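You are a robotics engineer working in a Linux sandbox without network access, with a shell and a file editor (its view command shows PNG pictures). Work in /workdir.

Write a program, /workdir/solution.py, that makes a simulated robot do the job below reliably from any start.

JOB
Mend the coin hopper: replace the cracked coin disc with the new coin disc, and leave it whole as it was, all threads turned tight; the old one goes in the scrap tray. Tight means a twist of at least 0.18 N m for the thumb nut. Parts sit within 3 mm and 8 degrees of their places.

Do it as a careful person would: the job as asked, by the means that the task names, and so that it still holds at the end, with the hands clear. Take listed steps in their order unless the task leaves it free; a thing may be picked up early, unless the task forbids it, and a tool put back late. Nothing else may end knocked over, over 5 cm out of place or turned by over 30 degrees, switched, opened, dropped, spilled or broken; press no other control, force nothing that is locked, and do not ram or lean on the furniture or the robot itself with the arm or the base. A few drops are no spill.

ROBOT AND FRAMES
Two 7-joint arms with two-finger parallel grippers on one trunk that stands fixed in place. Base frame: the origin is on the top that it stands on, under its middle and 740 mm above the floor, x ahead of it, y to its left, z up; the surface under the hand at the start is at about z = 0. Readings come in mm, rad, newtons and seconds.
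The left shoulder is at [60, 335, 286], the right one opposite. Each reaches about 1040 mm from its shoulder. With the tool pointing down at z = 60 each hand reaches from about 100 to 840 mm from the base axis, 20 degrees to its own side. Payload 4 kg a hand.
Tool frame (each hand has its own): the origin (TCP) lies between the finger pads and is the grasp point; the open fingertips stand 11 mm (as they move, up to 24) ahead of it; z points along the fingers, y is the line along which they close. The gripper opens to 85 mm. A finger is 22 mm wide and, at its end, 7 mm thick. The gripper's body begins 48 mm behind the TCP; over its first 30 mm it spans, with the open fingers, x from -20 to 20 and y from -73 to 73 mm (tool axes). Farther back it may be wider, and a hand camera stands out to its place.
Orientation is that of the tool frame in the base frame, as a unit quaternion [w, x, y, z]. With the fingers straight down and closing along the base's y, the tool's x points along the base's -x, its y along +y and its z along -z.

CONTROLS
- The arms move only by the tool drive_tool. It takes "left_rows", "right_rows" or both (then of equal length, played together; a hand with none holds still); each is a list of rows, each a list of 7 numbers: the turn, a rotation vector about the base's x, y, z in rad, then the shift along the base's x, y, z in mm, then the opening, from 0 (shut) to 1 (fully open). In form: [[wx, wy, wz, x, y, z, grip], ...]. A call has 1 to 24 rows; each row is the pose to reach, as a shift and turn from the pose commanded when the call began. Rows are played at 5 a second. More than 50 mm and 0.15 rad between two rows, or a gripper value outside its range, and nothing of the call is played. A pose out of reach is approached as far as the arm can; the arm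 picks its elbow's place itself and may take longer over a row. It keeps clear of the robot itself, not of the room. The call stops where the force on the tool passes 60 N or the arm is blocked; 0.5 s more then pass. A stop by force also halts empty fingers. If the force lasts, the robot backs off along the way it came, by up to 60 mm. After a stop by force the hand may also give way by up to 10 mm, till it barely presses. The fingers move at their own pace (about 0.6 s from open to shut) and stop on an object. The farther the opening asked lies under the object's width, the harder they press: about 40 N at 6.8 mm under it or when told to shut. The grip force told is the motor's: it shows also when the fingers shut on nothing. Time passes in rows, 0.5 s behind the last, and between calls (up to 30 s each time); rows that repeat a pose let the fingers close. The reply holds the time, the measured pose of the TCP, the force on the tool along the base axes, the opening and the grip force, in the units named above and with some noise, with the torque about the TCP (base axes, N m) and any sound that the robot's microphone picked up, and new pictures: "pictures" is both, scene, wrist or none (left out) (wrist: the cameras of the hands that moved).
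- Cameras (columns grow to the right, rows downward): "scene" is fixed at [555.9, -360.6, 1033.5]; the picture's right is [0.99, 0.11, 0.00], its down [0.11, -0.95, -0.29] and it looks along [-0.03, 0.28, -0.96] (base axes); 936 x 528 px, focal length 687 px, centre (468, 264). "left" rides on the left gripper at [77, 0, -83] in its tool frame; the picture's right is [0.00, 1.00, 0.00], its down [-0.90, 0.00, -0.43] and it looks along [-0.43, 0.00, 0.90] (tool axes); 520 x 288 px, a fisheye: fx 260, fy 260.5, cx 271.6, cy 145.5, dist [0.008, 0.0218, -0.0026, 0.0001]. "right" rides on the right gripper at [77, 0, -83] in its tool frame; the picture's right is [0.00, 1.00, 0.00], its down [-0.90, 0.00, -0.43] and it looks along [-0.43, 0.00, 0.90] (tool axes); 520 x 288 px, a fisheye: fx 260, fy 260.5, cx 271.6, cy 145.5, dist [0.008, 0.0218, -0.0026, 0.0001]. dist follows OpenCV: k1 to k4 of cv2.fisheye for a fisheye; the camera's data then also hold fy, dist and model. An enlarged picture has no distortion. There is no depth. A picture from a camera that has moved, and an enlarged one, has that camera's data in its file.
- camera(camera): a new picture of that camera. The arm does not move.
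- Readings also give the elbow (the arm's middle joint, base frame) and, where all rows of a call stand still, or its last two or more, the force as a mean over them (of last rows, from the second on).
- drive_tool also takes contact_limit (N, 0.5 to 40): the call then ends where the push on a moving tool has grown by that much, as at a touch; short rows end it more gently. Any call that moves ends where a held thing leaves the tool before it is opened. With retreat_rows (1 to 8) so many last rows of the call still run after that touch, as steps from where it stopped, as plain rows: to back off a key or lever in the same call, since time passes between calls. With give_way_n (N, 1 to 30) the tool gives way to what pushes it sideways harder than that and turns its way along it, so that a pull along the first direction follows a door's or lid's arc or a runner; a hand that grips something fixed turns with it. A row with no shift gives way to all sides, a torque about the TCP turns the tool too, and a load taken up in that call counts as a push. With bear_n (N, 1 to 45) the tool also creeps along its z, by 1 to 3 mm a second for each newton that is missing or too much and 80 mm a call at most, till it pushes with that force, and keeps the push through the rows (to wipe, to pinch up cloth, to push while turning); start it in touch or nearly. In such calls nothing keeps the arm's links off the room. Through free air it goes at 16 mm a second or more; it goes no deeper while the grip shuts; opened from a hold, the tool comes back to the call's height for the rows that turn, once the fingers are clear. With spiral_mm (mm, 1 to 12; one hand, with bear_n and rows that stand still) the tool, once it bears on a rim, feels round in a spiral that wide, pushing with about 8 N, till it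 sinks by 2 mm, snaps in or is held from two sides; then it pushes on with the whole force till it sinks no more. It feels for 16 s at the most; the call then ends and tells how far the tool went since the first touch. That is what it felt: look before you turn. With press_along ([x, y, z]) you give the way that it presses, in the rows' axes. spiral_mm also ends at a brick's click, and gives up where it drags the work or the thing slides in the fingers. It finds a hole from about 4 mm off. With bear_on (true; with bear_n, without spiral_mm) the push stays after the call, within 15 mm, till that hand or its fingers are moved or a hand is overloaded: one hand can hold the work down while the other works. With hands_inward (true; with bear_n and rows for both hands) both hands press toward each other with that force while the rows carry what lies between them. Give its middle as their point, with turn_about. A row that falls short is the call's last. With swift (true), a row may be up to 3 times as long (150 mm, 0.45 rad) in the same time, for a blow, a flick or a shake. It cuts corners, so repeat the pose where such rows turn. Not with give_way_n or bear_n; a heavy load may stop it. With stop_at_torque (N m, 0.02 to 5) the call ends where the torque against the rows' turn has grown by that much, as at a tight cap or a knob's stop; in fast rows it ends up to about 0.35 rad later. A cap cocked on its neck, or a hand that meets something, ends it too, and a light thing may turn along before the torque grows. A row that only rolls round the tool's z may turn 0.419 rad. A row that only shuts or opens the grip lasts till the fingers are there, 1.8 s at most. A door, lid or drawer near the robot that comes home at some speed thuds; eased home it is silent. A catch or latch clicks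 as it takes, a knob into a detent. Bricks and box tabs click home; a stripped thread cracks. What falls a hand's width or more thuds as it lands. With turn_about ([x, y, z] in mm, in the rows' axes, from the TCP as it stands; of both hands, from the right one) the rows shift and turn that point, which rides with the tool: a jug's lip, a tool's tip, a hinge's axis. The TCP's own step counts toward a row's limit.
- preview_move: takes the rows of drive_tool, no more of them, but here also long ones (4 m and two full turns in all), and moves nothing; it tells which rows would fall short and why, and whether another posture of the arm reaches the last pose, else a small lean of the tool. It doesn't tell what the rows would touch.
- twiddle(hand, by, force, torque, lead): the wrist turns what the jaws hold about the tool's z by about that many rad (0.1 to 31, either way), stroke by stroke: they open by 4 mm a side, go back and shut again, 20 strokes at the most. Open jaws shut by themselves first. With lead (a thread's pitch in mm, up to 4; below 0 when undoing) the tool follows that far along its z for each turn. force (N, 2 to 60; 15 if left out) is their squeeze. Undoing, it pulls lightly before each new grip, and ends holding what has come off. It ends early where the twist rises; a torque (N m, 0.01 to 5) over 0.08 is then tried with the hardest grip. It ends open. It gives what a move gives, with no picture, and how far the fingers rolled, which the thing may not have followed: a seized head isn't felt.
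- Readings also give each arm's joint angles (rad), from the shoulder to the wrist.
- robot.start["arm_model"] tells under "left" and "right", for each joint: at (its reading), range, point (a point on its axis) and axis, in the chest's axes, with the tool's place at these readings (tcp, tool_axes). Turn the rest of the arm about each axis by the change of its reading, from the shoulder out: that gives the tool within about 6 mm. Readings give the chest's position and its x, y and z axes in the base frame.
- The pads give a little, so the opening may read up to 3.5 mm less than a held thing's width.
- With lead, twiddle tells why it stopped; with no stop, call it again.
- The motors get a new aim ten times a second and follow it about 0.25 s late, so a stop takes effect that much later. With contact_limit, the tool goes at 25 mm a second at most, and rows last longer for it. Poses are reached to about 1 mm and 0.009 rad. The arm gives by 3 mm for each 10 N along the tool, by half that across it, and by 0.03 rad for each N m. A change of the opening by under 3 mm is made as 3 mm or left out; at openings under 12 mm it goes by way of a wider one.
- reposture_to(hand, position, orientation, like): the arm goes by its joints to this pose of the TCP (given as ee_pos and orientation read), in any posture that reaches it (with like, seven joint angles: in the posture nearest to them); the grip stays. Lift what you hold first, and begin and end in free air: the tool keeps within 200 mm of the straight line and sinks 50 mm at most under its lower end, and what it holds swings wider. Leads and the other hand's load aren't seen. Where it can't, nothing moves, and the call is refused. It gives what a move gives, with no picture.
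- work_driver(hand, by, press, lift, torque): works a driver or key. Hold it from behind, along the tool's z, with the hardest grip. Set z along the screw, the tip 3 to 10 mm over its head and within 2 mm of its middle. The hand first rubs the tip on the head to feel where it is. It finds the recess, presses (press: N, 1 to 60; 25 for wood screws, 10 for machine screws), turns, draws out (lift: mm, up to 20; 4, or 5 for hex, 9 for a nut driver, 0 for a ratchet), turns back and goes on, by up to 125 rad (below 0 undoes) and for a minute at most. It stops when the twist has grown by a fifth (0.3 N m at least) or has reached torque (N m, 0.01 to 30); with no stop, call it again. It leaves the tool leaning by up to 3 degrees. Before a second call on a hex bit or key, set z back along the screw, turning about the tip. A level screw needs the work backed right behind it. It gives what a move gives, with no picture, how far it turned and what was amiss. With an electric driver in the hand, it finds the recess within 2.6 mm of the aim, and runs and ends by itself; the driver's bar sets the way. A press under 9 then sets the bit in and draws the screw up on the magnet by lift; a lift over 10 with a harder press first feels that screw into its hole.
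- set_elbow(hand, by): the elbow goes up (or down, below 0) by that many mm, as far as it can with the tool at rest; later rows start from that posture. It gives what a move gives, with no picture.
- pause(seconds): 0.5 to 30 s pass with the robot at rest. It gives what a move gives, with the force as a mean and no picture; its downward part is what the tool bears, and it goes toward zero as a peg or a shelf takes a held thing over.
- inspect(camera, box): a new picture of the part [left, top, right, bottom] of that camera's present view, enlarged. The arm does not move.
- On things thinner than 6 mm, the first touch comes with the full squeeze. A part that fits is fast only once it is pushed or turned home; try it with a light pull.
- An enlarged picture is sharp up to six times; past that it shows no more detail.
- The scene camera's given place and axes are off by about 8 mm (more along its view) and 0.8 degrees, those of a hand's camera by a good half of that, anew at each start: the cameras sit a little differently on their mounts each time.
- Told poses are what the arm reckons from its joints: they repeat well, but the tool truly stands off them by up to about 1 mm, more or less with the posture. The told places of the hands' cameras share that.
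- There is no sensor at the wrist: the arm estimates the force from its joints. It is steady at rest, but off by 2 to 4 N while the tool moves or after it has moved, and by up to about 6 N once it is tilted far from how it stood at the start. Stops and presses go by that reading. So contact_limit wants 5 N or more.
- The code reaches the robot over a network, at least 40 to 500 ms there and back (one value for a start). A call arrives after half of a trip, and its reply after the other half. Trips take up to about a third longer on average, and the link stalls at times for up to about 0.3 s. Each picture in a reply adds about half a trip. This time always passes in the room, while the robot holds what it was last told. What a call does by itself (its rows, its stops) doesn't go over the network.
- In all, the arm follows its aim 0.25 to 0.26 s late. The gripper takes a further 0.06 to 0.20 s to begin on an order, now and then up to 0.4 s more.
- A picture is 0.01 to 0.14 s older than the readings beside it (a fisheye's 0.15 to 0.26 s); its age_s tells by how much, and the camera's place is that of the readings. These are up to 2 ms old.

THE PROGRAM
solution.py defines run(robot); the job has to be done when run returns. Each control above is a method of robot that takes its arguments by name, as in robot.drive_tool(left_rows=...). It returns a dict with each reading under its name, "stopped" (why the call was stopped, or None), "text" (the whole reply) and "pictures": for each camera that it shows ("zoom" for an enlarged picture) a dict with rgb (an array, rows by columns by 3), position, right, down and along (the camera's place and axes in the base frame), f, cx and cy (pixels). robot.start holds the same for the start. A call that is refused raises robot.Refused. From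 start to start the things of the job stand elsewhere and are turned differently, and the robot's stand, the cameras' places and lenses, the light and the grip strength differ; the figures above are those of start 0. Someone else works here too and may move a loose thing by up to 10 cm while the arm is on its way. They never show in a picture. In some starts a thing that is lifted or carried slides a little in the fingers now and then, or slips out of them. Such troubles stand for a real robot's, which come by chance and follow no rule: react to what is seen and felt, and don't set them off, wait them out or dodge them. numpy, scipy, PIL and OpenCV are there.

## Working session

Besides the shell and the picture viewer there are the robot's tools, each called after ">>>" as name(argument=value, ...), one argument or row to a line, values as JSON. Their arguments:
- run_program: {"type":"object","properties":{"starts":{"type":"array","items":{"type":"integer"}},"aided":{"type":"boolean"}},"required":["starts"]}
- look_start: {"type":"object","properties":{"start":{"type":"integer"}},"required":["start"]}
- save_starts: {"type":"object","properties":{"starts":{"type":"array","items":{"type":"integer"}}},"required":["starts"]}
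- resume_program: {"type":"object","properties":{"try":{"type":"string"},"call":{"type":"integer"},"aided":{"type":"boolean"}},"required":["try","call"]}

Start 0 reads:
t: 0.0
left_ee_pos: [419.0, 190.0, 325.0]
left_orientation: [0.0, 0.0, 1.0, 0.0]
left_wrist_force: [0.1, -0.1, 0.2]
left_torque: [0.01, 0.02, 0.0]
left_grip_width: 85.2
left_grasp_force: 0.0
left_joint angles: [0.012, 0.215, -0.445, 1.581, 0.094, 1.367, 2.674]
left_elbow: [147.0, 335.0, 697.9]
right_ee_pos: [427.0, -170.7, 285.2]
right_orientation: [0.0, 0.0, 1.0, 0.0]
right_wrist_force: [0.0, 0.0, 0.0]
right_torque: [0.01, -0.01, 0.01]
right_grip_width: 85.2
right_grasp_force: 0.0
right_joint angles: [-0.182, 0.344, -0.803, 1.628, 0.257, 1.279, 2.475]
right_elbow: [194.0, -361.8, 683.0]
chest position: [-0.1, -0.0, 286.0]
chest axes: [[1.0, 0.0, 0.0], [0.0, 1.0, 0.0], [0.0, 0.0, 1.0]]
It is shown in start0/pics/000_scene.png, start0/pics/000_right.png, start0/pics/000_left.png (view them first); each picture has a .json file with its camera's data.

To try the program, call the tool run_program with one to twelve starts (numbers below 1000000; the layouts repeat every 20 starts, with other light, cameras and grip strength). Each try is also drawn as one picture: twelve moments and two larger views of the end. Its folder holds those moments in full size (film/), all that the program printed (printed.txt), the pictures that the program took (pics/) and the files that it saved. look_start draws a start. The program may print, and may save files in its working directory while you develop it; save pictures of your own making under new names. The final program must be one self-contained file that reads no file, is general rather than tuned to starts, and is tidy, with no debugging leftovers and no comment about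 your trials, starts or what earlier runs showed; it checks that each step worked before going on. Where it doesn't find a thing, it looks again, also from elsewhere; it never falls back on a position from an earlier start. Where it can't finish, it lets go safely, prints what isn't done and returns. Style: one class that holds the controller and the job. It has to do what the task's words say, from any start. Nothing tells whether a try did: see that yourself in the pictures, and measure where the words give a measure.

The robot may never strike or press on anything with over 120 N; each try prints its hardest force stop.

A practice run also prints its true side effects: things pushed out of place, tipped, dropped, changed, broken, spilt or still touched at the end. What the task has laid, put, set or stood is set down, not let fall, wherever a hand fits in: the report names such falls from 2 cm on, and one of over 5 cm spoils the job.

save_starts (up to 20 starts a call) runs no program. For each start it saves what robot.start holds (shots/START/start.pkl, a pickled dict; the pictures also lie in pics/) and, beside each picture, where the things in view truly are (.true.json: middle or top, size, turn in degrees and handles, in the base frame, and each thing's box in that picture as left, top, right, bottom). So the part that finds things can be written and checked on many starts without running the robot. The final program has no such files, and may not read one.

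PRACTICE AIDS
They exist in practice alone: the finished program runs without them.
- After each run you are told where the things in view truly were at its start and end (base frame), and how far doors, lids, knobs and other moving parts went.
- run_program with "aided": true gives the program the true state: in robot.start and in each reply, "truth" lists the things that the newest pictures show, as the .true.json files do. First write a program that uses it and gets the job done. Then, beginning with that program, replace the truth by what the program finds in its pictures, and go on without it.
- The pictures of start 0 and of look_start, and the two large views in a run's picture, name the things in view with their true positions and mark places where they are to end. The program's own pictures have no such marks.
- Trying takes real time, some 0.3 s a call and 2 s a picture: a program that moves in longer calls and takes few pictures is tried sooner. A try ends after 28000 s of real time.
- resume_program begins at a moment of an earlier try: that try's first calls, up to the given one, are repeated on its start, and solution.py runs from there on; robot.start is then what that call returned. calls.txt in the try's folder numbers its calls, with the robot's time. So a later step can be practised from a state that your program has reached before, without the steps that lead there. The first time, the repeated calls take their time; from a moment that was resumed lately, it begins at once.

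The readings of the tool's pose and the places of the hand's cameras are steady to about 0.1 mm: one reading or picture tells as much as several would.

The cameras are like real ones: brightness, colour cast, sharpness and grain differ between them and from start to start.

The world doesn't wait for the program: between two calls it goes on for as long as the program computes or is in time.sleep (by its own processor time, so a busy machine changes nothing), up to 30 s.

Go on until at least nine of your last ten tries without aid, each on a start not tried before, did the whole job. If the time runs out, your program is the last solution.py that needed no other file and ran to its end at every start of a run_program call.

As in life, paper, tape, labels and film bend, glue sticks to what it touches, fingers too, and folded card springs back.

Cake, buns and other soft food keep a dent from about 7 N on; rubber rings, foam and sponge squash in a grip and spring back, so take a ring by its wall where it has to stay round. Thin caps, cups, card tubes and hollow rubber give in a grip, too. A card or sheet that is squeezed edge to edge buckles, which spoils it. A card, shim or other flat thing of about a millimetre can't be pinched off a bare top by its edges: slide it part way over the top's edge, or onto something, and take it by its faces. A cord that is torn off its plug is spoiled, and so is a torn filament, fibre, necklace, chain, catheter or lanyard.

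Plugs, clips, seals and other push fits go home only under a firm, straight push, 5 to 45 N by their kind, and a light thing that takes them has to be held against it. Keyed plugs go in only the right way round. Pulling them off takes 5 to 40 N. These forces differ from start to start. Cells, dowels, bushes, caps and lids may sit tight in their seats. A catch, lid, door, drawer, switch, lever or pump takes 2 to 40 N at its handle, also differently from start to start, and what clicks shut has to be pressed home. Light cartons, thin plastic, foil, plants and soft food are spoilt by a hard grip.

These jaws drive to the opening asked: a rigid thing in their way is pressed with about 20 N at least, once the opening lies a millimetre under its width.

```bash
cd /workdir; ls -laR . | head -50; cat start0/pics/*.json
```

```text
.:
total 16
drwxr-xr-x  4 agent agent 4096 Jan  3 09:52 .
drwxr-xr-x 22 root  root  4096 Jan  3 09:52 ..
drwxr-xr-x  2 agent agent 4096 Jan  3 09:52 pics
drwxr-xr-x  3 agent agent 4096 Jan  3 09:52 start0

./pics:
total 8
drwxr-xr-x 2 agent agent 4096 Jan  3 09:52 .
drwxr-xr-x 4 agent agent 4096 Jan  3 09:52 ..

./start0:
total 12
drwxr-xr-x 3 agent agent 4096 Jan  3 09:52 .
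drwxr-xr-x 4 agent agent 4096 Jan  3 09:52 ..
drwxr-xr-x 2 agent agent 4096 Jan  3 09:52 pics

./start0/pics:
total 1060
drwxr-xr-x 2 agent agent   4096 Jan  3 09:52 .
drwxr-xr-x 3 agent agent   4096 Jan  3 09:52 ..
-rw-r--r-- 1 agent agent    266 Jan  1  1970 000_left.json
-rw-r--r-- 1 agent agent 234485 Jan  1  1970 000_left.png
-rw-r--r-- 1 agent agent    266 Jan  1  1970 000_right.json
-rw-r--r-- 1 agent agent 223694 Jan  1  1970 000_right.png
-rw-r--r-- 1 agent agent    194 Jan  1  1970 000_scene.json
-rw-r--r-- 1 agent agent 598633 Jan  1  1970 000_scene.png
{"position": [342.6, 190.1, 407.7], "right": [0.0006, 1.0, 0.0009], "down": [0.9017, -0.001, 0.4325], "along": [0.4325, 0.0005, -0.9017], "f": 260.0, "cx": 271.6, "cy": 145.5, "fy": 260.5, "dist": [0.008, 0.0218, -0.0026, 0.0001], "model": "fisheye", "age_s": 0.182}{"position": [349.4, -170.4, 367.8], "right": [0.0008, 1.0, 0.001], "down": [0.9021, -0.001, 0.4314], "along": [0.4314, 0.0006, -0.9021], "f": 260.0, "cx": 271.6, "cy": 145.5, "fy": 260.5, "dist": [0.008, 0.0218, -0.0026, 0.0001], "model": "fisheye", "age_s": 0.211}{"position": [555.9, -360.6, 1033.5], "right": [0.994, 0.1098, 0.0], "down": [0.1052, -0.9522, -0.2866], "along": [-0.0315, 0.2849, -0.958], "f": 686.6, "cx": 468.0, "cy": 264.0, "age_s": 0.017}
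```

View /workdir/start0/pics/000_scene.png

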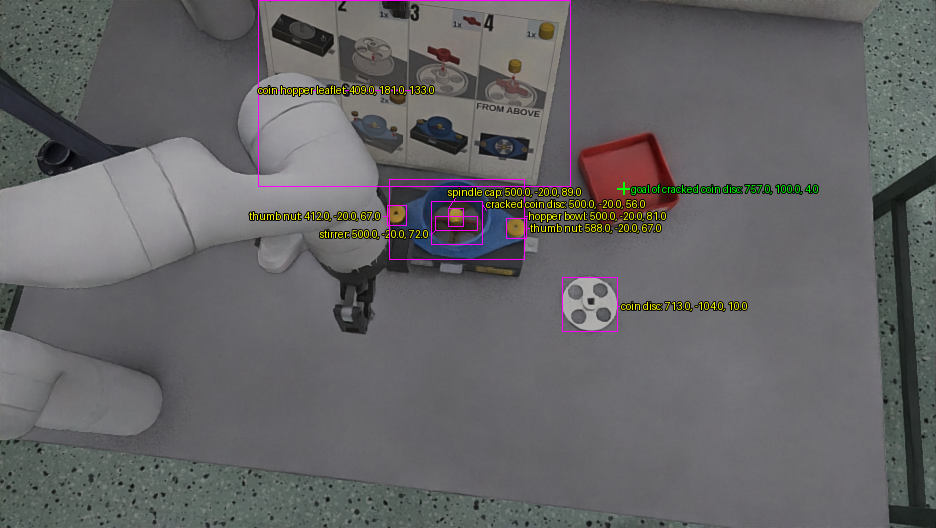

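View /workdir/start0/pics/000_right.png

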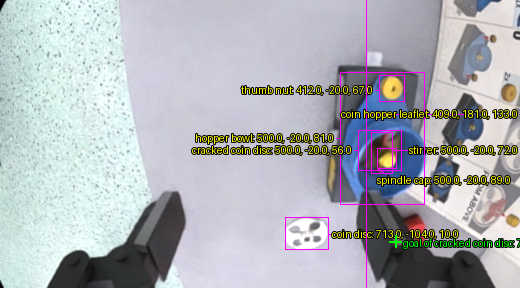

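View /workdir/start0/pics/000_left.png

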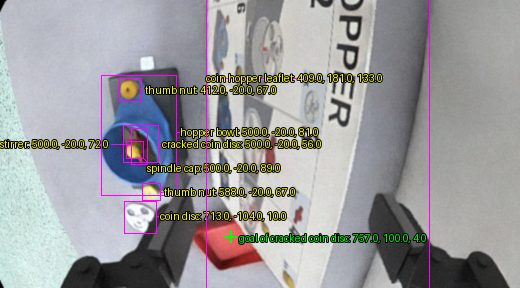

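>>> save_starts(
  starts=[0,1,2,3,4,5,6,7,8,9,10,11,12,13,14,15,16,17,18,19],
)

```text
shots/0: start.pkl, pics/000_scene.true.json, pics/000_right.true.json, pics/000_left.true.json
shots/1: start.pkl, pics/000_scene.true.json, pics/000_right.true.json, pics/000_left.true.json
shots/2: start.pkl, pics/000_scene.true.json, pics/000_right.true.json, pics/000_left.true.json
shots/3: start.pkl, pics/000_scene.true.json, pics/000_right.true.json, pics/000_left.true.json
shots/4: start.pkl, pics/000_scene.true.json, pics/000_right.true.json, pics/000_left.true.json
shots/5: start.pkl, pics/000_scene.true.json, pics/000_right.true.json, pics/000_left.true.json
shots/6: start.pkl, pics/000_scene.true.json, pics/000_right.true.json, pics/000_left.true.json
shots/7: start.pkl, pics/000_scene.true.json, pics/000_right.true.json, pics/000_left.true.json
shots/8: start.pkl, pics/000_scene.true.json, pics/000_right.true.json, pics/000_left.true.json
shots/9: start.pkl, pics/000_scene.true.json, pics/000_right.true.json, pics/000_left.true.json
shots/10: start.pkl, pics/000_scene.true.json, pics/000_right.true.json, pics/000_left.true.json
shots/11: start.pkl, pics/000_scene.true.json, pics/000_right.true.json, pics/000_left.true.json
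shots/12: start.pkl, pics/000_scene.true.json, pics/000_right.true.json, pics/000_left.true.json
shots/13: start.pkl, pics/000_scene.true.json, pics/000_right.true.json, pics/000_left.true.json
shots/14: start.pkl, pics/000_scene.true.json, pics/000_right.true.json, pics/000_left.true.json
shots/15: start.pkl, pics/000_scene.true.json, pics/000_right.true.json, pics/000_left.true.json
shots/16: start.pkl, pics/000_scene.true.json, pics/000_right.true.json, pics/000_left.true.json
shots/17: start.pkl, pics/000_scene.true.json, pics/000_right.true.json, pics/000_left.true.json
shots/18: start.pkl, pics/000_scene.true.json, pics/000_right.true.json, pics/000_left.true.json
shots/19: start.pkl, pics/000_scene.true.json, pics/000_right.true.json, pics/000_left.true.json
```

```bash
cd /workdir; ls -R shots | head -40; cat shots/0/pics/*.true.json; nproc; free -g; python3 -c "import cv2, scipy, numpy; print(cv2.__version__, scipy.__version__, numpy.__version__)"; pip list 2>/dev/null
```

```text
shots:
0
1
10
11
12
13
14
15
16
17
18
19
2
3
4
5
6
7
8
9

shots/0:
pics
start.pkl

shots/0/pics:
000_left.json
000_left.png
000_left.true.json
000_right.json
000_right.png
000_right.true.json
000_scene.json
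000_scene.png
000_scene.true.json

shots/1:
pics
start.pkl
{"time_s": 0.0, "things": [{"name": "coin disc", "centre": [713.0, -104.0, 10.0], "size": [83.0, 83.0, 19.0], "yaw": 101.0, "tilt": 0, "foot_top_z": [0.0, 19.0], "box": [124, 201, 156, 233]}, {"name": "stirrer", "centre": [500.0, -20.0, 72.0], "size": [62.0, 24.0, 14.0], "yaw": 0.0, "tilt": 0, "foot_top_z": [65.0, 79.0], "box": [131, 128, 147, 164]}, {"name": "hopper bowl", "centre": [500.0, -20.0, 81.0], "size": [204.0, 101.0, 54.0], "yaw": 0.0, "tilt": 0, "foot_top_z": [54.0, 108.0], "box": [101, 75, 176, 195]}, {"name": "spindle cap", "centre": [500.0, -20.0, 89.0], "size": [22.0, 22.0, 19.0], "yaw": 0.0, "tilt": 0, "foot_top_z": [80.0, 99.0], "box": [126, 141, 143, 158]}, {"name": "thumb nut", "centre": [412.0, -20.0, 67.0], "size": [28.0, 27.0, 17.0], "yaw": 0.0, "tilt": 0, "foot_top_z": [58.0, 75.0], "box": [119, 78, 141, 101]}, {"name": "thumb nut", "centre": [588.0, -20.0, 67.0], "size": [28.0, 27.0, 17.0], "yaw": 0.0, "tilt": 0, "foot_top_z": [58.0, 75.0], "box": [142, 183, 160, 200]}, {"name": "cracked coin disc", "centre": [500.0, -20.0, 56.0], "size": [83.0, 83.0, 19.0], "yaw": 0.0, "tilt": 0, "foot_top_z": [46.0, 65.0], "box": [123, 125, 158, 162]}, {"name": "scrap", "top": [757.0, 100.0, 4.0], "size": [119.0, 119.0], "yaw": 23.0}, {"name": "coin hopper leaflet", "centre": [409.0, 181.0, 133.0], "size": [420.0, 193.0, 265.0], "yaw": -2.0, "tilt": 0, "foot_top_z": [0.0, 265.0], "box": [206, -160, 429, 315]}]}{"time_s": 0.0, "things": [{"name": "coin disc", "centre": [713.0, -104.0, 10.0], "size": [83.0, 83.0, 19.0], "yaw": 101.0, "tilt": 0, "foot_top_z": [0.0, 19.0], "box": [285, 217, 328, 249]}, {"name": "stirrer", "centre": [500.0, -20.0, 72.0], "size": [62.0, 24.0, 14.0], "yaw": 0.0, "tilt": 0, "foot_top_z":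 [65.0, 79.0], "box": [371, 132, 392, 173]}, {"name": "hopper bowl", "centre": [500.0, -20.0, 81.0], "size": [204.0, 101.0, 54.0], "yaw": 0.0, "tilt": 0, "foot_top_z": [54.0, 108.0], "box": [340, 72, 424, 204]}, {"name": "spindle cap", "centre": [500.0, -20.0, 89.0], "size": [22.0, 22.0, 19.0], "yaw": 0.0, "tilt": 0, "foot_top_z": [80.0, 99.0], "box": [377, 148, 396, 168]}, {"name": "thumb nut", "centre": [412.0, -20.0, 67.0], "size": [28.0, 27.0, 17.0], "yaw": 0.0, "tilt": 0, "foot_top_z": [58.0, 75.0], "box": [379, 75, 404, 101]}, {"name": "thumb nut", "centre": [588.0, -20.0, 67.0], "size": [28.0, 27.0, 17.0], "yaw": 0.0, "tilt": 0, "foot_top_z": [58.0, 75.0]}, {"name": "cracked coin disc", "centre": [500.0, -20.0, 56.0], "size": [83.0, 83.0, 19.0], "yaw": 0.0, "tilt": 0, "foot_top_z": [46.0, 65.0], "box": [358, 130, 401, 170]}, {"name": "scrap", "top": [757.0, 100.0, 4.0], "size": [119.0, 119.0], "yaw": 23.0}, {"name": "coin hopper leaflet", "centre": [409.0, 181.0, 133.0], "size": [420.0, 193.0, 265.0], "yaw": -2.0, "tilt": 0, "foot_top_z": [0.0, 265.0], "box": [366, -113, 561, 337]}]}{"time_s": 0.0, "things": [{"name": "coin disc", "centre": [713.0, -104.0, 10.0], "size": [83.0, 83.0, 19.0], "yaw": 101.0, "tilt": 0, "foot_top_z": [0.0, 19.0], "box": [562, 277, 617, 331]}, {"name": "stirrer", "centre": [500.0, -20.0, 72.0], "size": [62.0, 24.0, 14.0], "yaw": 0.0, "tilt": 0, "foot_top_z": [65.0, 79.0], "box": [435, 216, 477, 230]}, {"name": "hopper bowl", "centre": [500.0, -20.0, 81.0], "size": [204.0, 101.0, 54.0], "yaw": 0.0, "tilt": 0, "foot_top_z": [54.0, 108.0], "box": [389, 179, 524, 259]}, {"name": "spindle cap", "centre": [500.0, -20.0, 89.0], "size": [22.0, 22.0, 19.0], "yaw": 0.0, "tilt": 0, "foot_top_z": [80.0, 99.0], "box": [448, 208, 463, 226]}, {"name":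 "thumb nut", "centre": [412.0, -20.0, 67.0], "size": [28.0, 27.0, 17.0], "yaw": 0.0, "tilt": 0, "foot_top_z": [58.0, 75.0], "box": [387, 205, 406, 225]}, {"name": "thumb nut", "centre": [588.0, -20.0, 67.0], "size": [28.0, 27.0, 17.0], "yaw": 0.0, "tilt": 0, "foot_top_z": [58.0, 75.0], "box": [506, 218, 526, 238]}, {"name": "cracked coin disc", "centre": [500.0, -20.0, 56.0], "size": [83.0, 83.0, 19.0], "yaw": 0.0, "tilt": 0, "foot_top_z": [46.0, 65.0], "box": [431, 201, 482, 244]}, {"name": "scrap", "top": [757.0, 100.0, 4.0], "size": [119.0, 119.0], "yaw": 23.0}, {"name": "coin hopper leaflet", "centre": [409.0, 181.0, 133.0], "size": [420.0, 193.0, 265.0], "yaw": -2.0, "tilt": 0, "foot_top_z": [0.0, 265.0], "box": [258, 0, 570, 186]}]}2
               total        used        free      shared  buff/cache   available
Mem:               3           0           3           0           0           3
Swap:              0           0           0
4.12.0 1.16.1 2.3.5
```

```bash
cd /workdir; cat > lay.py <<'E'
import json,pickle,numpy as np,cv2
for s in range(20):
    th={}
    L=[]
    for c in ['scene','left','right']:
        for t in json.load(open(f'shots/{s}/pics/000_{c}.true.json'))['things']:
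            k=(t['name'],tuple(t.get('centre',t.get('top'))))
            th[k]=t
    st=pickle.load(open(f'shots/{s}/start.pkl','rb'))
    print('--',s, st['left_ee_pos'],st['right_ee_pos'], np.round(st['pictures']['scene']['position']), st['pictures']['scene']['f'])
    for k,t in sorted(th.items()):
        print('   ',k[0],k[1],t['size'],t['yaw'],t.get('foot_top_z'))
print(st.keys()); print(st['arm_model']); print(st['text'])
ims=[cv2.imread(f'shots/{s}/pics/000_scene.png') for s in range(20)]
for j in range(0,20,4):
    cv2.imwrite(f'm{j}.png',np.vstack([np.hstack(ims[j:j+2]),np.hstack(ims[j+2:j+4])]))
E
python3 lay.py
```

```text
-- 0 [419.0, 190.0, 325.0] [427.0, -170.7, 285.2] [ 556. -361. 1034.] 686.6
    coin disc (713.0, -104.0, 10.0) [83.0, 83.0, 19.0] 101.0 [0.0, 19.0]
    coin hopper leaflet (409.0, 181.0, 133.0) [420.0, 193.0, 265.0] -2.0 [0.0, 265.0]
    cracked coin disc (500.0, -20.0, 56.0) [83.0, 83.0, 19.0] 0.0 [46.0, 65.0]
    hopper bowl (500.0, -20.0, 81.0) [204.0, 101.0, 54.0] 0.0 [54.0, 108.0]
    scrap (757.0, 100.0, 4.0) [119.0, 119.0] 23.0 None
    spindle cap (500.0, -20.0, 89.0) [22.0, 22.0, 19.0] 0.0 [80.0, 99.0]
    stirrer (500.0, -20.0, 72.0) [62.0, 24.0, 14.0] 0.0 [65.0, 79.0]
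    thumb nut (412.0, -20.0, 67.0) [28.0, 27.0, 17.0] 0.0 [58.0, 75.0]
    thumb nut (588.0, -20.0, 67.0) [28.0, 27.0, 17.0] 0.0 [58.0, 75.0]
-- 1 [343.6, 153.6, 388.4] [415.9, -194.6, 290.2] [ 341. -221.  989.] 725.3
    coin disc (567.0, 58.0, 10.0) [83.0, 83.0, 19.0] 40.0 [0.0, 19.0]
    coin hopper leaflet (455.0, 282.0, 133.0) [420.0, 193.0, 265.0] -15.0 [0.0, 265.0]
    cracked coin disc (400.0, -20.0, 56.0) [83.0, 83.0, 19.0] 0.0 [46.0, 65.0]
    hopper bowl (400.0, -20.0, 81.0) [204.0, 101.0, 54.0] 0.0 [54.0, 108.0]
    scrap (724.0, -44.0, 4.0) [119.0, 119.0] -26.0 None
    scrap tray (724.0, -44.0, 18.0) [125.0, 125.0, 35.0] -26.0 [0.0, 35.0]
    spindle cap (400.0, -20.0, 89.0) [22.0, 22.0, 19.0] 0.0 [80.0, 99.0]
    stirrer (400.0, -20.0, 72.0) [62.0, 24.0, 14.0] 0.0 [65.0, 79.0]
    thumb nut (312.0, -20.0, 67.0) [28.0, 27.0, 17.0] 0.0 [58.0, 75.0]
    thumb nut (488.0, -20.0, 67.0) [28.0, 27.0, 17.0] 0.0 [58.0, 75.0]
-- 2 [438.6, 136.2, 337.9] [488.7, -237.1, 310.1] [ -46. -319.  809.] 695.6
    coin disc (562.0, -153.0, 10.0) [83.0, 83.0, 19.0] 57.0 [0.0, 19.0]
    coin hopper leaflet (418.0, 174.0, 133.0) [420.0, 193.0, 265.0] -4.0 [0.0, 265.0]
    cracked coin disc (400.0, -20.0, 56.0) [83.0, 83.0, 19.0] 0.0 [46.0, 65.0]
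    hopper bowl (400.0, -20.0, 81.0) [204.0, 101.0, 54.0] 0.0 [54.0, 108.0]
    scrap (779.0, 41.0, 4.0) [119.0, 119.0] 25.0 None
    spindle cap (400.0, -20.0, 89.0) [22.0, 22.0, 19.0] 0.0 [80.0, 99.0]
    stirrer (400.0, -20.0, 72.0) [62.0, 24.0, 14.0] 0.0 [65.0, 79.0]
    thumb nut (312.0, -20.0, 67.0) [28.0, 27.0, 17.0] 0.0 [58.0, 75.0]
    thumb nut (488.0, -20.0, 67.0) [28.0, 27.0, 17.0] 0.0 [58.0, 75.0]
-- 3 [427.0, 170.1, 302.9] [437.3, -142.8, 299.9] [ 512.  332. 1058.] 725.3
    coin disc (430.0, -99.0, 10.0) [83.0, 83.0, 19.0] -29.0 [0.0, 19.0]
    coin hopper leaflet (711.0, -293.0, 133.0) [420.0, 193.0, 265.0] 175.0 [0.0, 265.0]
    cracked coin disc (600.0, 20.0, 56.0) [83.0, 83.0, 19.0] 180.0 [46.0, 65.0]
    hopper bowl (600.0, 20.0, 81.0) [204.0, 101.0, 54.0] 180.0 [54.0, 108.0]
    scrap (255.0, 64.0, 4.0) [119.0, 119.0] 168.0 None
    scrap tray (255.0, 64.0, 18.0) [125.0, 125.0, 35.0] 168.0 [0.0, 35.0]
    spindle cap (600.0, 20.0, 89.0) [22.0, 22.0, 19.0] 180.0 [80.0, 99.0]
    stirrer (600.0, 20.0, 72.0) [62.0, 24.0, 14.0] 180.0 [65.0, 79.0]
    thumb nut (512.0, 20.0, 67.0) [28.0, 27.0, 17.0] 180.0 [58.0, 75.0]
    thumb nut (688.0, 20.0, 67.0) [28.0, 27.0, 17.0] 180.0 [58.0, 75.0]
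-- 4 [344.7, 150.3, 392.1] [417.7, -191.6, 383.3] [-113. -407.  860.] 725.3
    coin disc (492.0, -174.0, 10.0) [83.0, 83.0, 19.0] 172.0 [0.0, 19.0]
    coin hopper leaflet (289.0, 172.0, 133.0) [420.0, 193.0, 265.0] -1.0 [0.0, 265.0]
    cracked coin disc (400.0, -20.0, 56.0) [83.0, 83.0, 19.0] 0.0 [46.0, 65.0]
    hopper bowl (400.0, -20.0, 81.0) [204.0, 101.0, 54.0] 0.0 [54.0, 108.0]
    scrap (675.0, 91.0, 4.0) [119.0, 119.0] 0.0 None
    spindle cap (400.0, -20.0, 89.0) [22.0, 22.0, 19.0] 0.0 [80.0, 99.0]
    stirrer (400.0, -20.0, 72.0) [62.0, 24.0, 14.0] 0.0 [65.0, 79.0]
    thumb nut (312.0, -20.0, 67.0) [28.0, 27.0, 17.0] 0.0 [58.0, 75.0]
    thumb nut (488.0, -20.0, 67.0) [28.0, 27.0, 17.0] 0.0 [58.0, 75.0]
-- 5 [431.6, 159.4, 326.7] [407.3, -214.7, 350.0] [  98. -727.  656.] 725.3
    coin disc (597.0, -184.0, 10.0) [83.0, 83.0, 19.0] 43.0 [0.0, 19.0]
    coin hopper leaflet (426.0, 203.0, 133.0) [420.0, 193.0, 265.0] 14.0 [0.0, 265.0]
    cracked coin disc (500.0, -20.0, 56.0) [83.0, 83.0, 19.0] 0.0 [46.0, 65.0]
    hopper bowl (500.0, -20.0, 81.0) [204.0, 101.0, 54.0] 0.0 [54.0, 108.0]
    scrap (823.0, 138.0, 4.0) [119.0, 119.0] 16.0 None
    spindle cap (500.0, -20.0, 89.0) [22.0, 22.0, 19.0] 0.0 [80.0, 99.0]
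    stirrer (500.0, -20.0, 72.0) [62.0, 24.0, 14.0] 0.0 [65.0, 79.0]
    thumb nut (412.0, -20.0, 67.0) [28.0, 27.0, 17.0] 0.0 [58.0, 75.0]
    thumb nut (588.0, -20.0, 67.0) [28.0, 27.0, 17.0] 0.0 [58.0, 75.0]
-- 6 [467.1, 336.2, 365.8] [458.2, -42.7, 361.3] [ -70.    9. 1032.] 617.0
    coin disc (214.0, -79.0, 10.0) [83.0, 83.0, 19.0] 80.0 [0.0, 19.0]
    coin hopper leaflet (417.0, 228.0, 133.0) [420.0, 193.0, 265.0] -86.0 [0.0, 265.0]
    cracked coin disc (230.0, 150.0, 56.0) [83.0, 83.0, 19.0] -90.0 [46.0, 65.0]
    hopper bowl (230.0, 150.0, 81.0) [204.0, 101.0, 54.0] -90.0 [54.0, 108.0]
    scrap (335.0, -233.0, 4.0) [119.0, 119.0] -107.0 None
    scrap tray (335.0, -233.0, 18.0) [125.0, 125.0, 35.0] -107.0 [0.0, 35.0]
    spindle cap (230.0, 150.0, 89.0) [22.0, 22.0, 19.0] -90.0 [80.0, 99.0]
    stirrer (230.0, 150.0, 72.0) [62.0, 24.0, 14.0] -90.0 [65.0, 79.0]
    thumb nut (230.0, 62.0, 67.0) [28.0, 27.0, 17.0] -90.0 [58.0, 75.0]
    thumb nut (230.0, 238.0, 67.0) [28.0, 27.0, 17.0] -90.0 [58.0, 75.0]
-- 7 [459.3, -20.0, 393.3] [482.4, -552.7, 314.2] [ -40. -176. 1075.] 553.3
    coin disc (154.0, -219.0, 10.0) [83.0, 83.0, 19.0] 38.0 [0.0, 19.0]
    coin hopper leaflet (484.0, -10.0, 133.0) [420.0, 193.0, 265.0] -89.0 [0.0, 265.0]
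    cracked coin disc (180.0, 0.0, 56.0) [83.0, 83.0, 19.0] -90.0 [46.0, 65.0]
    hopper bowl (180.0, 0.0, 81.0) [204.0, 101.0, 54.0] -90.0 [54.0, 108.0]
    scrap (338.0, -316.0, 4.0) [119.0, 119.0] -88.0 None
    scrap tray (338.0, -316.0, 18.0) [125.0, 125.0, 35.0] -88.0 [0.0, 35.0]
    spindle cap (180.0, 0.0, 89.0) [22.0, 22.0, 19.0] -90.0 [80.0, 99.0]
    stirrer (180.0, 0.0, 72.0) [62.0, 24.0, 14.0] -90.0 [65.0, 79.0]
    thumb nut (180.0, -88.0, 67.0) [28.0, 27.0, 17.0] -90.0 [58.0, 75.0]
    thumb nut (180.0, 88.0, 67.0) [28.0, 27.0, 17.0] -90.0 [58.0, 75.0]
-- 8 [436.7, 144.1, 309.3] [458.3, -292.0, 334.8] [ 481. -295. 1007.] 518.7
    coin disc (612.0, 49.0, 10.0) [83.0, 83.0, 19.0] 73.0 [0.0, 19.0]
    coin hopper leaflet (428.0, 274.0, 133.0) [420.0, 193.0, 265.0] 10.0 [0.0, 265.0]
    cracked coin disc (400.0, -20.0, 56.0) [83.0, 83.0, 19.0] 0.0 [46.0, 65.0]
    hopper bowl (400.0, -20.0, 81.0) [204.0, 101.0, 54.0] 0.0 [54.0, 108.0]
    scrap (563.0, -200.0, 4.0) [119.0, 119.0] 74.0 None
    scrap tray (563.0, -200.0, 18.0) [125.0, 125.0, 35.0] 74.0 [0.0, 35.0]
    spindle cap (400.0, -20.0, 89.0) [22.0, 22.0, 19.0] 0.0 [80.0, 99.0]
    stirrer (400.0, -20.0, 72.0) [62.0, 24.0, 14.0] 0.0 [65.0, 79.0]
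    thumb nut (312.0, -20.0, 67.0) [28.0, 27.0, 17.0] 0.0 [58.0, 75.0]
    thumb nut (488.0, -20.0, 67.0) [28.0, 27.0, 17.0] 0.0 [58.0, 75.0]
-- 9 [398.4, 478.5, 385.8] [375.8, -4.6, 356.1] [-131.   14. 1089.] 725.3
    coin disc (125.0, 88.0, 10.0) [83.0, 83.0, 19.0] -28.0 [0.0, 19.0]
    coin hopper leaflet (488.0, 287.0, 133.0) [420.0, 193.0, 265.0] -92.0 [0.0, 265.0]
    cracked coin disc (280.0, 200.0, 56.0) [83.0, 83.0, 19.0] -90.0 [46.0, 65.0]
    hopper bowl (280.0, 200.0, 81.0) [204.0, 101.0, 54.0] -90.0 [54.0, 108.0]
    scrap (295.0, -188.0, 4.0) [119.0, 119.0] -112.0 None
    scrap tray (295.0, -188.0, 18.0) [125.0, 125.0, 35.0] -112.0 [0.0, 35.0]
    spindle cap (280.0, 200.0, 89.0) [22.0, 22.0, 19.0] -90.0 [80.0, 99.0]
    stirrer (280.0, 200.0, 72.0) [62.0, 24.0, 14.0] -90.0 [65.0, 79.0]
    thumb nut (280.0, 112.0, 67.0) [28.0, 27.0, 17.0] -90.0 [58.0, 75.0]
    thumb nut (280.0, 288.0, 67.0) [28.0, 27.0, 17.0] -90.0 [58.0, 75.0]
-- 10 [430.1, 164.9, 318.5] [472.7, -268.1, 298.8] [ 470. -251. 1008.] 684.5
    coin disc (697.0, -134.0, 10.0) [83.0, 83.0, 19.0] -76.0 [0.0, 19.0]
    coin hopper leaflet (464.0, 249.0, 133.0) [420.0, 193.0, 265.0] -7.0 [0.0, 265.0]
    cracked coin disc (400.0, -20.0, 56.0) [83.0, 83.0, 19.0] 0.0 [46.0, 65.0]
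    hopper bowl (400.0, -20.0, 81.0) [204.0, 101.0, 54.0] 0.0 [54.0, 108.0]
    scrap (642.0, 32.0, 4.0) [119.0, 119.0] 79.0 None
    scrap tray (642.0, 32.0, 18.0) [125.0, 125.0, 35.0] 79.0 [0.0, 35.0]
    spindle cap (400.0, -20.0, 89.0) [22.0, 22.0, 19.0] 0.0 [80.0, 99.0]
    stirrer (400.0, -20.0, 72.0) [62.0, 24.0, 14.0] 0.0 [65.0, 79.0]
    thumb nut (312.0, -20.0, 67.0) [28.0, 27.0, 17.0] 0.0 [58.0, 75.0]
    thumb nut (488.0, -20.0, 67.0) [28.0, 27.0, 17.0] 0.0 [58.0, 75.0]
-- 11 [358.9, 111.5, 388.4] [417.3, -193.6, 353.0] [ 722. -379.  967.] 549.7
    coin disc (492.0, -179.0, 10.0) [83.0, 83.0, 19.0] 102.0 [0.0, 19.0]
    coin hopper leaflet (510.0, 263.0, 133.0) [420.0, 193.0, 265.0] 13.0 [0.0, 265.0]
    cracked coin disc (400.0, -20.0, 56.0) [83.0, 83.0, 19.0] 0.0 [46.0, 65.0]
    hopper bowl (400.0, -20.0, 81.0) [204.0, 101.0, 54.0] 0.0 [54.0, 108.0]
    scrap (772.0, -11.0, 4.0) [119.0, 119.0] 10.0 None
    spindle cap (400.0, -20.0, 89.0) [22.0, 22.0, 19.0] 0.0 [80.0, 99.0]
    stirrer (400.0, -20.0, 72.0) [62.0, 24.0, 14.0] 0.0 [65.0, 79.0]
    thumb nut (312.0, -20.0, 67.0) [28.0, 27.0, 17.0] 0.0 [58.0, 75.0]
    thumb nut (488.0, -20.0, 67.0) [28.0, 27.0, 17.0] 0.0 [58.0, 75.0]
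-- 12 [432.8, 154.8, 350.7] [476.9, -261.0, 334.4] [ 579. -270.  980.] 533.8
    coin disc (557.0, 40.0, 10.0) [83.0, 83.0, 19.0] 20.0 [0.0, 19.0]
    coin hopper leaflet (466.0, 256.0, 133.0) [420.0, 193.0, 265.0] 0.0 [0.0, 265.0]
    cracked coin disc (400.0, -20.0, 56.0) [83.0, 83.0, 19.0] 0.0 [46.0, 65.0]
    hopper bowl (400.0, -20.0, 81.0) [204.0, 101.0, 54.0] 0.0 [54.0, 108.0]
    scrap (708.0, -85.0, 4.0) [119.0, 119.0] 17.0 None
    scrap tray (708.0, -85.0, 18.0) [125.0, 125.0, 35.0] 17.0 [0.0, 35.0]
    spindle cap (400.0, -20.0, 89.0) [22.0, 22.0, 19.0] 0.0 [80.0, 99.0]
    stirrer (400.0, -20.0, 72.0) [62.0, 24.0, 14.0] 0.0 [65.0, 79.0]
    thumb nut (312.0, -20.0, 67.0) [28.0, 27.0, 17.0] 0.0 [58.0, 75.0]
    thumb nut (488.0, -20.0, 67.0) [28.0, 27.0, 17.0] 0.0 [58.0, 75.0]
-- 13 [541.8, 39.9, 297.3] [431.1, -330.6, 301.4] [ -22. -289. 1006.] 457.9
    coin disc (211.0, -268.0, 10.0) [83.0, 83.0, 19.0] 58.0 [0.0, 19.0]
    coin hopper leaflet (468.0, 68.0, 133.0) [420.0, 193.0, 265.0] -82.0 [0.0, 265.0]
    cracked coin disc (180.0, 0.0, 56.0) [83.0, 83.0, 19.0] -90.0 [46.0, 65.0]
    hopper bowl (180.0, 0.0, 81.0) [204.0, 101.0, 54.0] -90.0 [54.0, 108.0]
    scrap (19.0, -157.0, 4.0) [119.0, 119.0] 71.0 None
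    spindle cap (180.0, 0.0, 89.0) [22.0, 22.0, 19.0] -90.0 [80.0, 99.0]
    stirrer (180.0, 0.0, 72.0) [62.0, 24.0, 14.0] -90.0 [65.0, 79.0]
    thumb nut (180.0, -88.0, 67.0) [28.0, 27.0, 17.0] -90.0 [58.0, 75.0]
    thumb nut (180.0, 88.0, 67.0) [28.0, 27.0, 17.0] -90.0 [58.0, 75.0]
-- 14 [427.9, 168.3, 330.3] [414.0, -200.8, 385.8] [ 601. -275. 1013.] 579.8
    coin disc (550.0, -202.0, 10.0) [83.0, 83.0, 19.0] 49.0 [0.0, 19.0]
    coin hopper leaflet (481.0, 260.0, 133.0) [420.0, 193.0, 265.0] -4.0 [0.0, 265.0]
    cracked coin disc (400.0, -20.0, 56.0) [83.0, 83.0, 19.0] 0.0 [46.0, 65.0]
    hopper bowl (400.0, -20.0, 81.0) [204.0, 101.0, 54.0] 0.0 [54.0, 108.0]
    scrap (625.0, 32.0, 4.0) [119.0, 119.0] 29.0 None
    scrap tray (625.0, 32.0, 18.0) [125.0, 125.0, 35.0] 29.0 [0.0, 35.0]
    spindle cap (400.0, -20.0, 89.0) [22.0, 22.0, 19.0] 0.0 [80.0, 99.0]
    stirrer (400.0, -20.0, 72.0) [62.0, 24.0, 14.0] 0.0 [65.0, 79.0]
    thumb nut (312.0, -20.0, 67.0) [28.0, 27.0, 17.0] 0.0 [58.0, 75.0]
    thumb nut (488.0, -20.0, 67.0) [28.0, 27.0, 17.0] 0.0 [58.0, 75.0]
-- 15 [416.1, 469.1, 283.7] [375.6, -20.6, 370.8] [ -96.  291. 1014.] 718.6
    coin disc (156.0, 46.0, 10.0) [83.0, 83.0, 19.0] 170.0 [0.0, 19.0]
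    coin hopper leaflet (503.0, 10.0, 133.0) [420.0, 193.0, 265.0] -142.0 [0.0, 265.0]
    cracked coin disc (339.0, 156.0, 56.0) [83.0, 83.0, 19.0] -135.0 [46.0, 65.0]
    hopper bowl (339.0, 156.0, 81.0) [204.0, 101.0, 54.0] -135.0 [54.0, 108.0]
    scrap (79.0, -120.0, 4.0) [119.0, 119.0] -150.0 None
    spindle cap (339.0, 156.0, 89.0) [22.0, 22.0, 19.0] -135.0 [80.0, 99.0]
    stirrer (339.0, 156.0, 72.0) [62.0, 24.0, 14.0] -135.0 [65.0, 79.0]
    thumb nut (277.0, 93.0, 67.0) [28.0, 27.0, 17.0] -135.0 [58.0, 75.0]
    thumb nut (402.0, 218.0, 67.0) [28.0, 27.0, 17.0] -135.0 [58.0, 75.0]
-- 16 [434.9, 149.6, 326.5] [486.5, -242.4, 304.6] [1107. -346.  740.] 628.6
    coin disc (597.0, -34.0, 10.0) [83.0, 83.0, 19.0] -163.0 [0.0, 19.0]
    coin hopper leaflet (391.0, 205.0, 133.0) [420.0, 193.0, 265.0] 5.0 [0.0, 265.0]
    cracked coin disc (400.0, -20.0, 56.0) [83.0, 83.0, 19.0] 0.0 [46.0, 65.0]
    hopper bowl (400.0, -20.0, 81.0) [204.0, 101.0, 54.0] 0.0 [54.0, 108.0]
    scrap (754.0, 32.0, 4.0) [119.0, 119.0] -15.0 None
    spindle cap (400.0, -20.0, 89.0) [22.0, 22.0, 19.0] 0.0 [80.0, 99.0]
    stirrer (400.0, -20.0, 72.0) [62.0, 24.0, 14.0] 0.0 [65.0, 79.0]
    thumb nut (312.0, -20.0, 67.0) [28.0, 27.0, 17.0] 0.0 [58.0, 75.0]
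    thumb nut (488.0, -20.0, 67.0) [28.0, 27.0, 17.0] 0.0 [58.0, 75.0]
-- 17 [363.6, 96.5, 387.8] [423.4, -180.1, 352.2] [ 790. -336. 1302.] 725.3
    coin disc (619.0, -60.0, 10.0) [83.0, 83.0, 19.0] 91.0 [0.0, 19.0]
    coin hopper leaflet (406.0, 244.0, 133.0) [420.0, 193.0, 265.0] 15.0 [0.0, 265.0]
    cracked coin disc (400.0, -20.0, 56.0) [83.0, 83.0, 19.0] 0.0 [46.0, 65.0]
    hopper bowl (400.0, -20.0, 81.0) [204.0, 101.0, 54.0] 0.0 [54.0, 108.0]
    scrap (770.0, -24.0, 4.0) [119.0, 119.0] -21.0 None
    spindle cap (400.0, -20.0, 89.0) [22.0, 22.0, 19.0] 0.0 [80.0, 99.0]
    stirrer (400.0, -20.0, 72.0) [62.0, 24.0, 14.0] 0.0 [65.0, 79.0]
    thumb nut (312.0, -20.0, 67.0) [28.0, 27.0, 17.0] 0.0 [58.0, 75.0]
    thumb nut (488.0, -20.0, 67.0) [28.0, 27.0, 17.0] 0.0 [58.0, 75.0]
-- 18 [414.2, 199.8, 310.6] [414.2, -200.2, 328.9] [ 637. -274. 1028.] 541.1
    coin disc (747.0, -113.0, 10.0) [83.0, 83.0, 19.0] 115.0 [0.0, 19.0]
    coin hopper leaflet (461.0, 308.0, 133.0) [420.0, 193.0, 265.0] -2.0 [0.0, 265.0]
    cracked coin disc (500.0, -20.0, 56.0) [83.0, 83.0, 19.0] 0.0 [46.0, 65.0]
    hopper bowl (500.0, -20.0, 81.0) [204.0, 101.0, 54.0] 0.0 [54.0, 108.0]
    scrap (667.0, 102.0, 4.0) [119.0, 119.0] -137.0 None
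    scrap tray (667.0, 102.0, 18.0) [125.0, 125.0, 35.0] -137.0 [0.0, 35.0]
    spindle cap (500.0, -20.0, 89.0) [22.0, 22.0, 19.0] 0.0 [80.0, 99.0]
    stirrer (500.0, -20.0, 72.0) [62.0, 24.0, 14.0] 0.0 [65.0, 79.0]
    thumb nut (412.0, -20.0, 67.0) [28.0, 27.0, 17.0] 0.0 [58.0, 75.0]
    thumb nut (588.0, -20.0, 67.0) [28.0, 27.0, 17.0] 0.0 [58.0, 75.0]
-- 19 [462.3, 481.1, 356.5] [375.6, 21.5, 362.2] [ -20.   83. 1128.] 689.2
    coin disc (110.0, 24.0, 10.0) [83.0, 83.0, 19.0] -173.0 [0.0, 19.0]
    coin hopper leaflet (563.0, 190.0, 133.0) [420.0, 193.0, 265.0] -89.0 [0.0, 265.0]
    cracked coin disc (230.0, 150.0, 56.0) [83.0, 83.0, 19.0] -90.0 [46.0, 65.0]
    hopper bowl (230.0, 150.0, 81.0) [204.0, 101.0, 54.0] -90.0 [54.0, 108.0]
    scrap (224.0, -189.0, 4.0) [119.0, 119.0] -111.0 None
    scrap tray (224.0, -189.0, 18.0) [125.0, 125.0, 35.0] -111.0 [0.0, 35.0]
    spindle cap (230.0, 150.0, 89.0) [22.0, 22.0, 19.0] -90.0 [80.0, 99.0]
    stirrer (230.0, 150.0, 72.0) [62.0, 24.0, 14.0] -90.0 [65.0, 79.0]
    thumb nut (230.0, 62.0, 67.0) [28.0, 27.0, 17.0] -90.0 [58.0, 75.0]
    thumb nut (230.0, 238.0, 67.0) [28.0, 27.0, 17.0] -90.0 [58.0, 75.0]
dict_keys(['stopped', 'text', 't', 'left_ee_pos', 'left_orientation', 'left_wrist_force', 'left_torque', 'left_grip_width', 'left_grasp_force', 'left_joint angles', 'left_elbow', 'right_ee_pos', 'right_orientation', 'right_wrist_force', 'right_torque', 'right_grip_width', 'right_grasp_force', 'right_joint angles', 'right_elbow', 'chest position', 'chest axes', 'pictures', 'arm_model'])
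{'left': {'at': [0.0761, 0.30316, 0.62448, 1.38405, -0.17645, 1.51006, -2.6056], 'range': [[-3.05433, 3.05433], [-2.19911, 2.19911], [-3.05433, 3.05433], [0.03491, 2.53073], [-3.05433, 3.05433], [-2.04204, 2.04204], [-3.05433, 3.05433]], 'point': [[60.0, 330.0, -128.3], [60.4, 335.4, 0.0], [123.5, 336.9, 200.8], [189.3, 326.7, 400.5], [371.2, 427.8, 386.7], [462.1, 481.8, 380.2], [462.3, 481.5, 212.8]], 'axis': [[0.0, 0.0, -1.0], [0.076, 0.9971, 0.0], [0.2977, -0.0227, 0.9544], [-0.4948, 0.8513, 0.1746], [0.8575, 0.5109, -0.0609], [-0.5119, 0.8591, -0.0006], [0.0002, -0.0006, -1.0]], 'slides': [False, False, False, False, False, False, False], 'tcp': [462.3, 481.4, 70.7], 'tool_axes': [[-1.0, -0.0014, -0.0002], [-0.0014, 1.0, -0.0006], [0.0002, -0.0006, -1.0]]}, 'right': {'at': [0.85207, 0.38432, 0.02496, 1.19939, -0.00925, 1.55788, 2.31291], 'range': [[-3.05433, 3.05433], [-2.19911, 2.19911], [-3.05433, 3.05433], [0.03491, 2.53073], [-3.05433, 3.05433], [-2.04204, 2.04204], [-3.05433, 3.05433]], 'point': [[60.0, -330.0, -128.3], [64.0, -333.5, 0.0], [120.8, -278.4, 195.1], [168.0, -214.7, 390.0], [304.1, -56.8, 387.3], [375.6, 21.4, 385.9], [375.5, 21.5, 218.5]], 'axis': [[0.0, 0.0, 1.0], [-0.7527, 0.6584, 0.0], [-0.2469, -0.2822, -0.9271], [-0.7372, 0.6756, -0.0094], [-0.6757, -0.7371, 0.0129], [-0.7371, 0.6758, -0.0001], [-0.0001, 0.0001, 1.0]], 'slides': [False, False, False, False, False, False, False], 'tcp': [375.5, 21.5, 76.4], 'tool_axes': [[-1.0, -0.0002, -0.0001], [-0.0002, 1.0, -0.0001], [0.0001, -0.0001, -1.0]]}}
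t: 0.0
left_ee_pos: [462.3, 481.1, 356.5]
left_orientation: [0.0, -0.001, 1.0, 0.0]
left_wrist_force: [0.0, 0.0, 0.0]
left_torque: [0.0, -0.01, 0.0]
left_grip_width: 85.1
left_grasp_force: 0.2
left_joint angles: [0.077, 0.304, 0.625, 1.384, -0.176, 1.51, -2.606]
left_elbow: [188.9, 327.0, 685.9]
right_ee_pos: [375.6, 21.5, 362.2]
right_orientation: [0.0, 0.0, 1.0, 0.0]
right_wrist_force: [0.1, 0.0, 0.0]
right_torque: [0.0, 0.01, 0.01]
right_grip_width: 85.1
right_grasp_force: 0.0
right_joint angles: [0.852, 0.384, 0.024, 1.199, -0.009, 1.559, 2.313]
right_elbow: [167.9, -215.0, 675.9]
chest position: [-0.2, -0.0, 286.0]
chest axes: [[1.0, -0.0002, 0.0], [0.0002, 1.0, 0.0], [0.0, 0.0, 1.0]]
```

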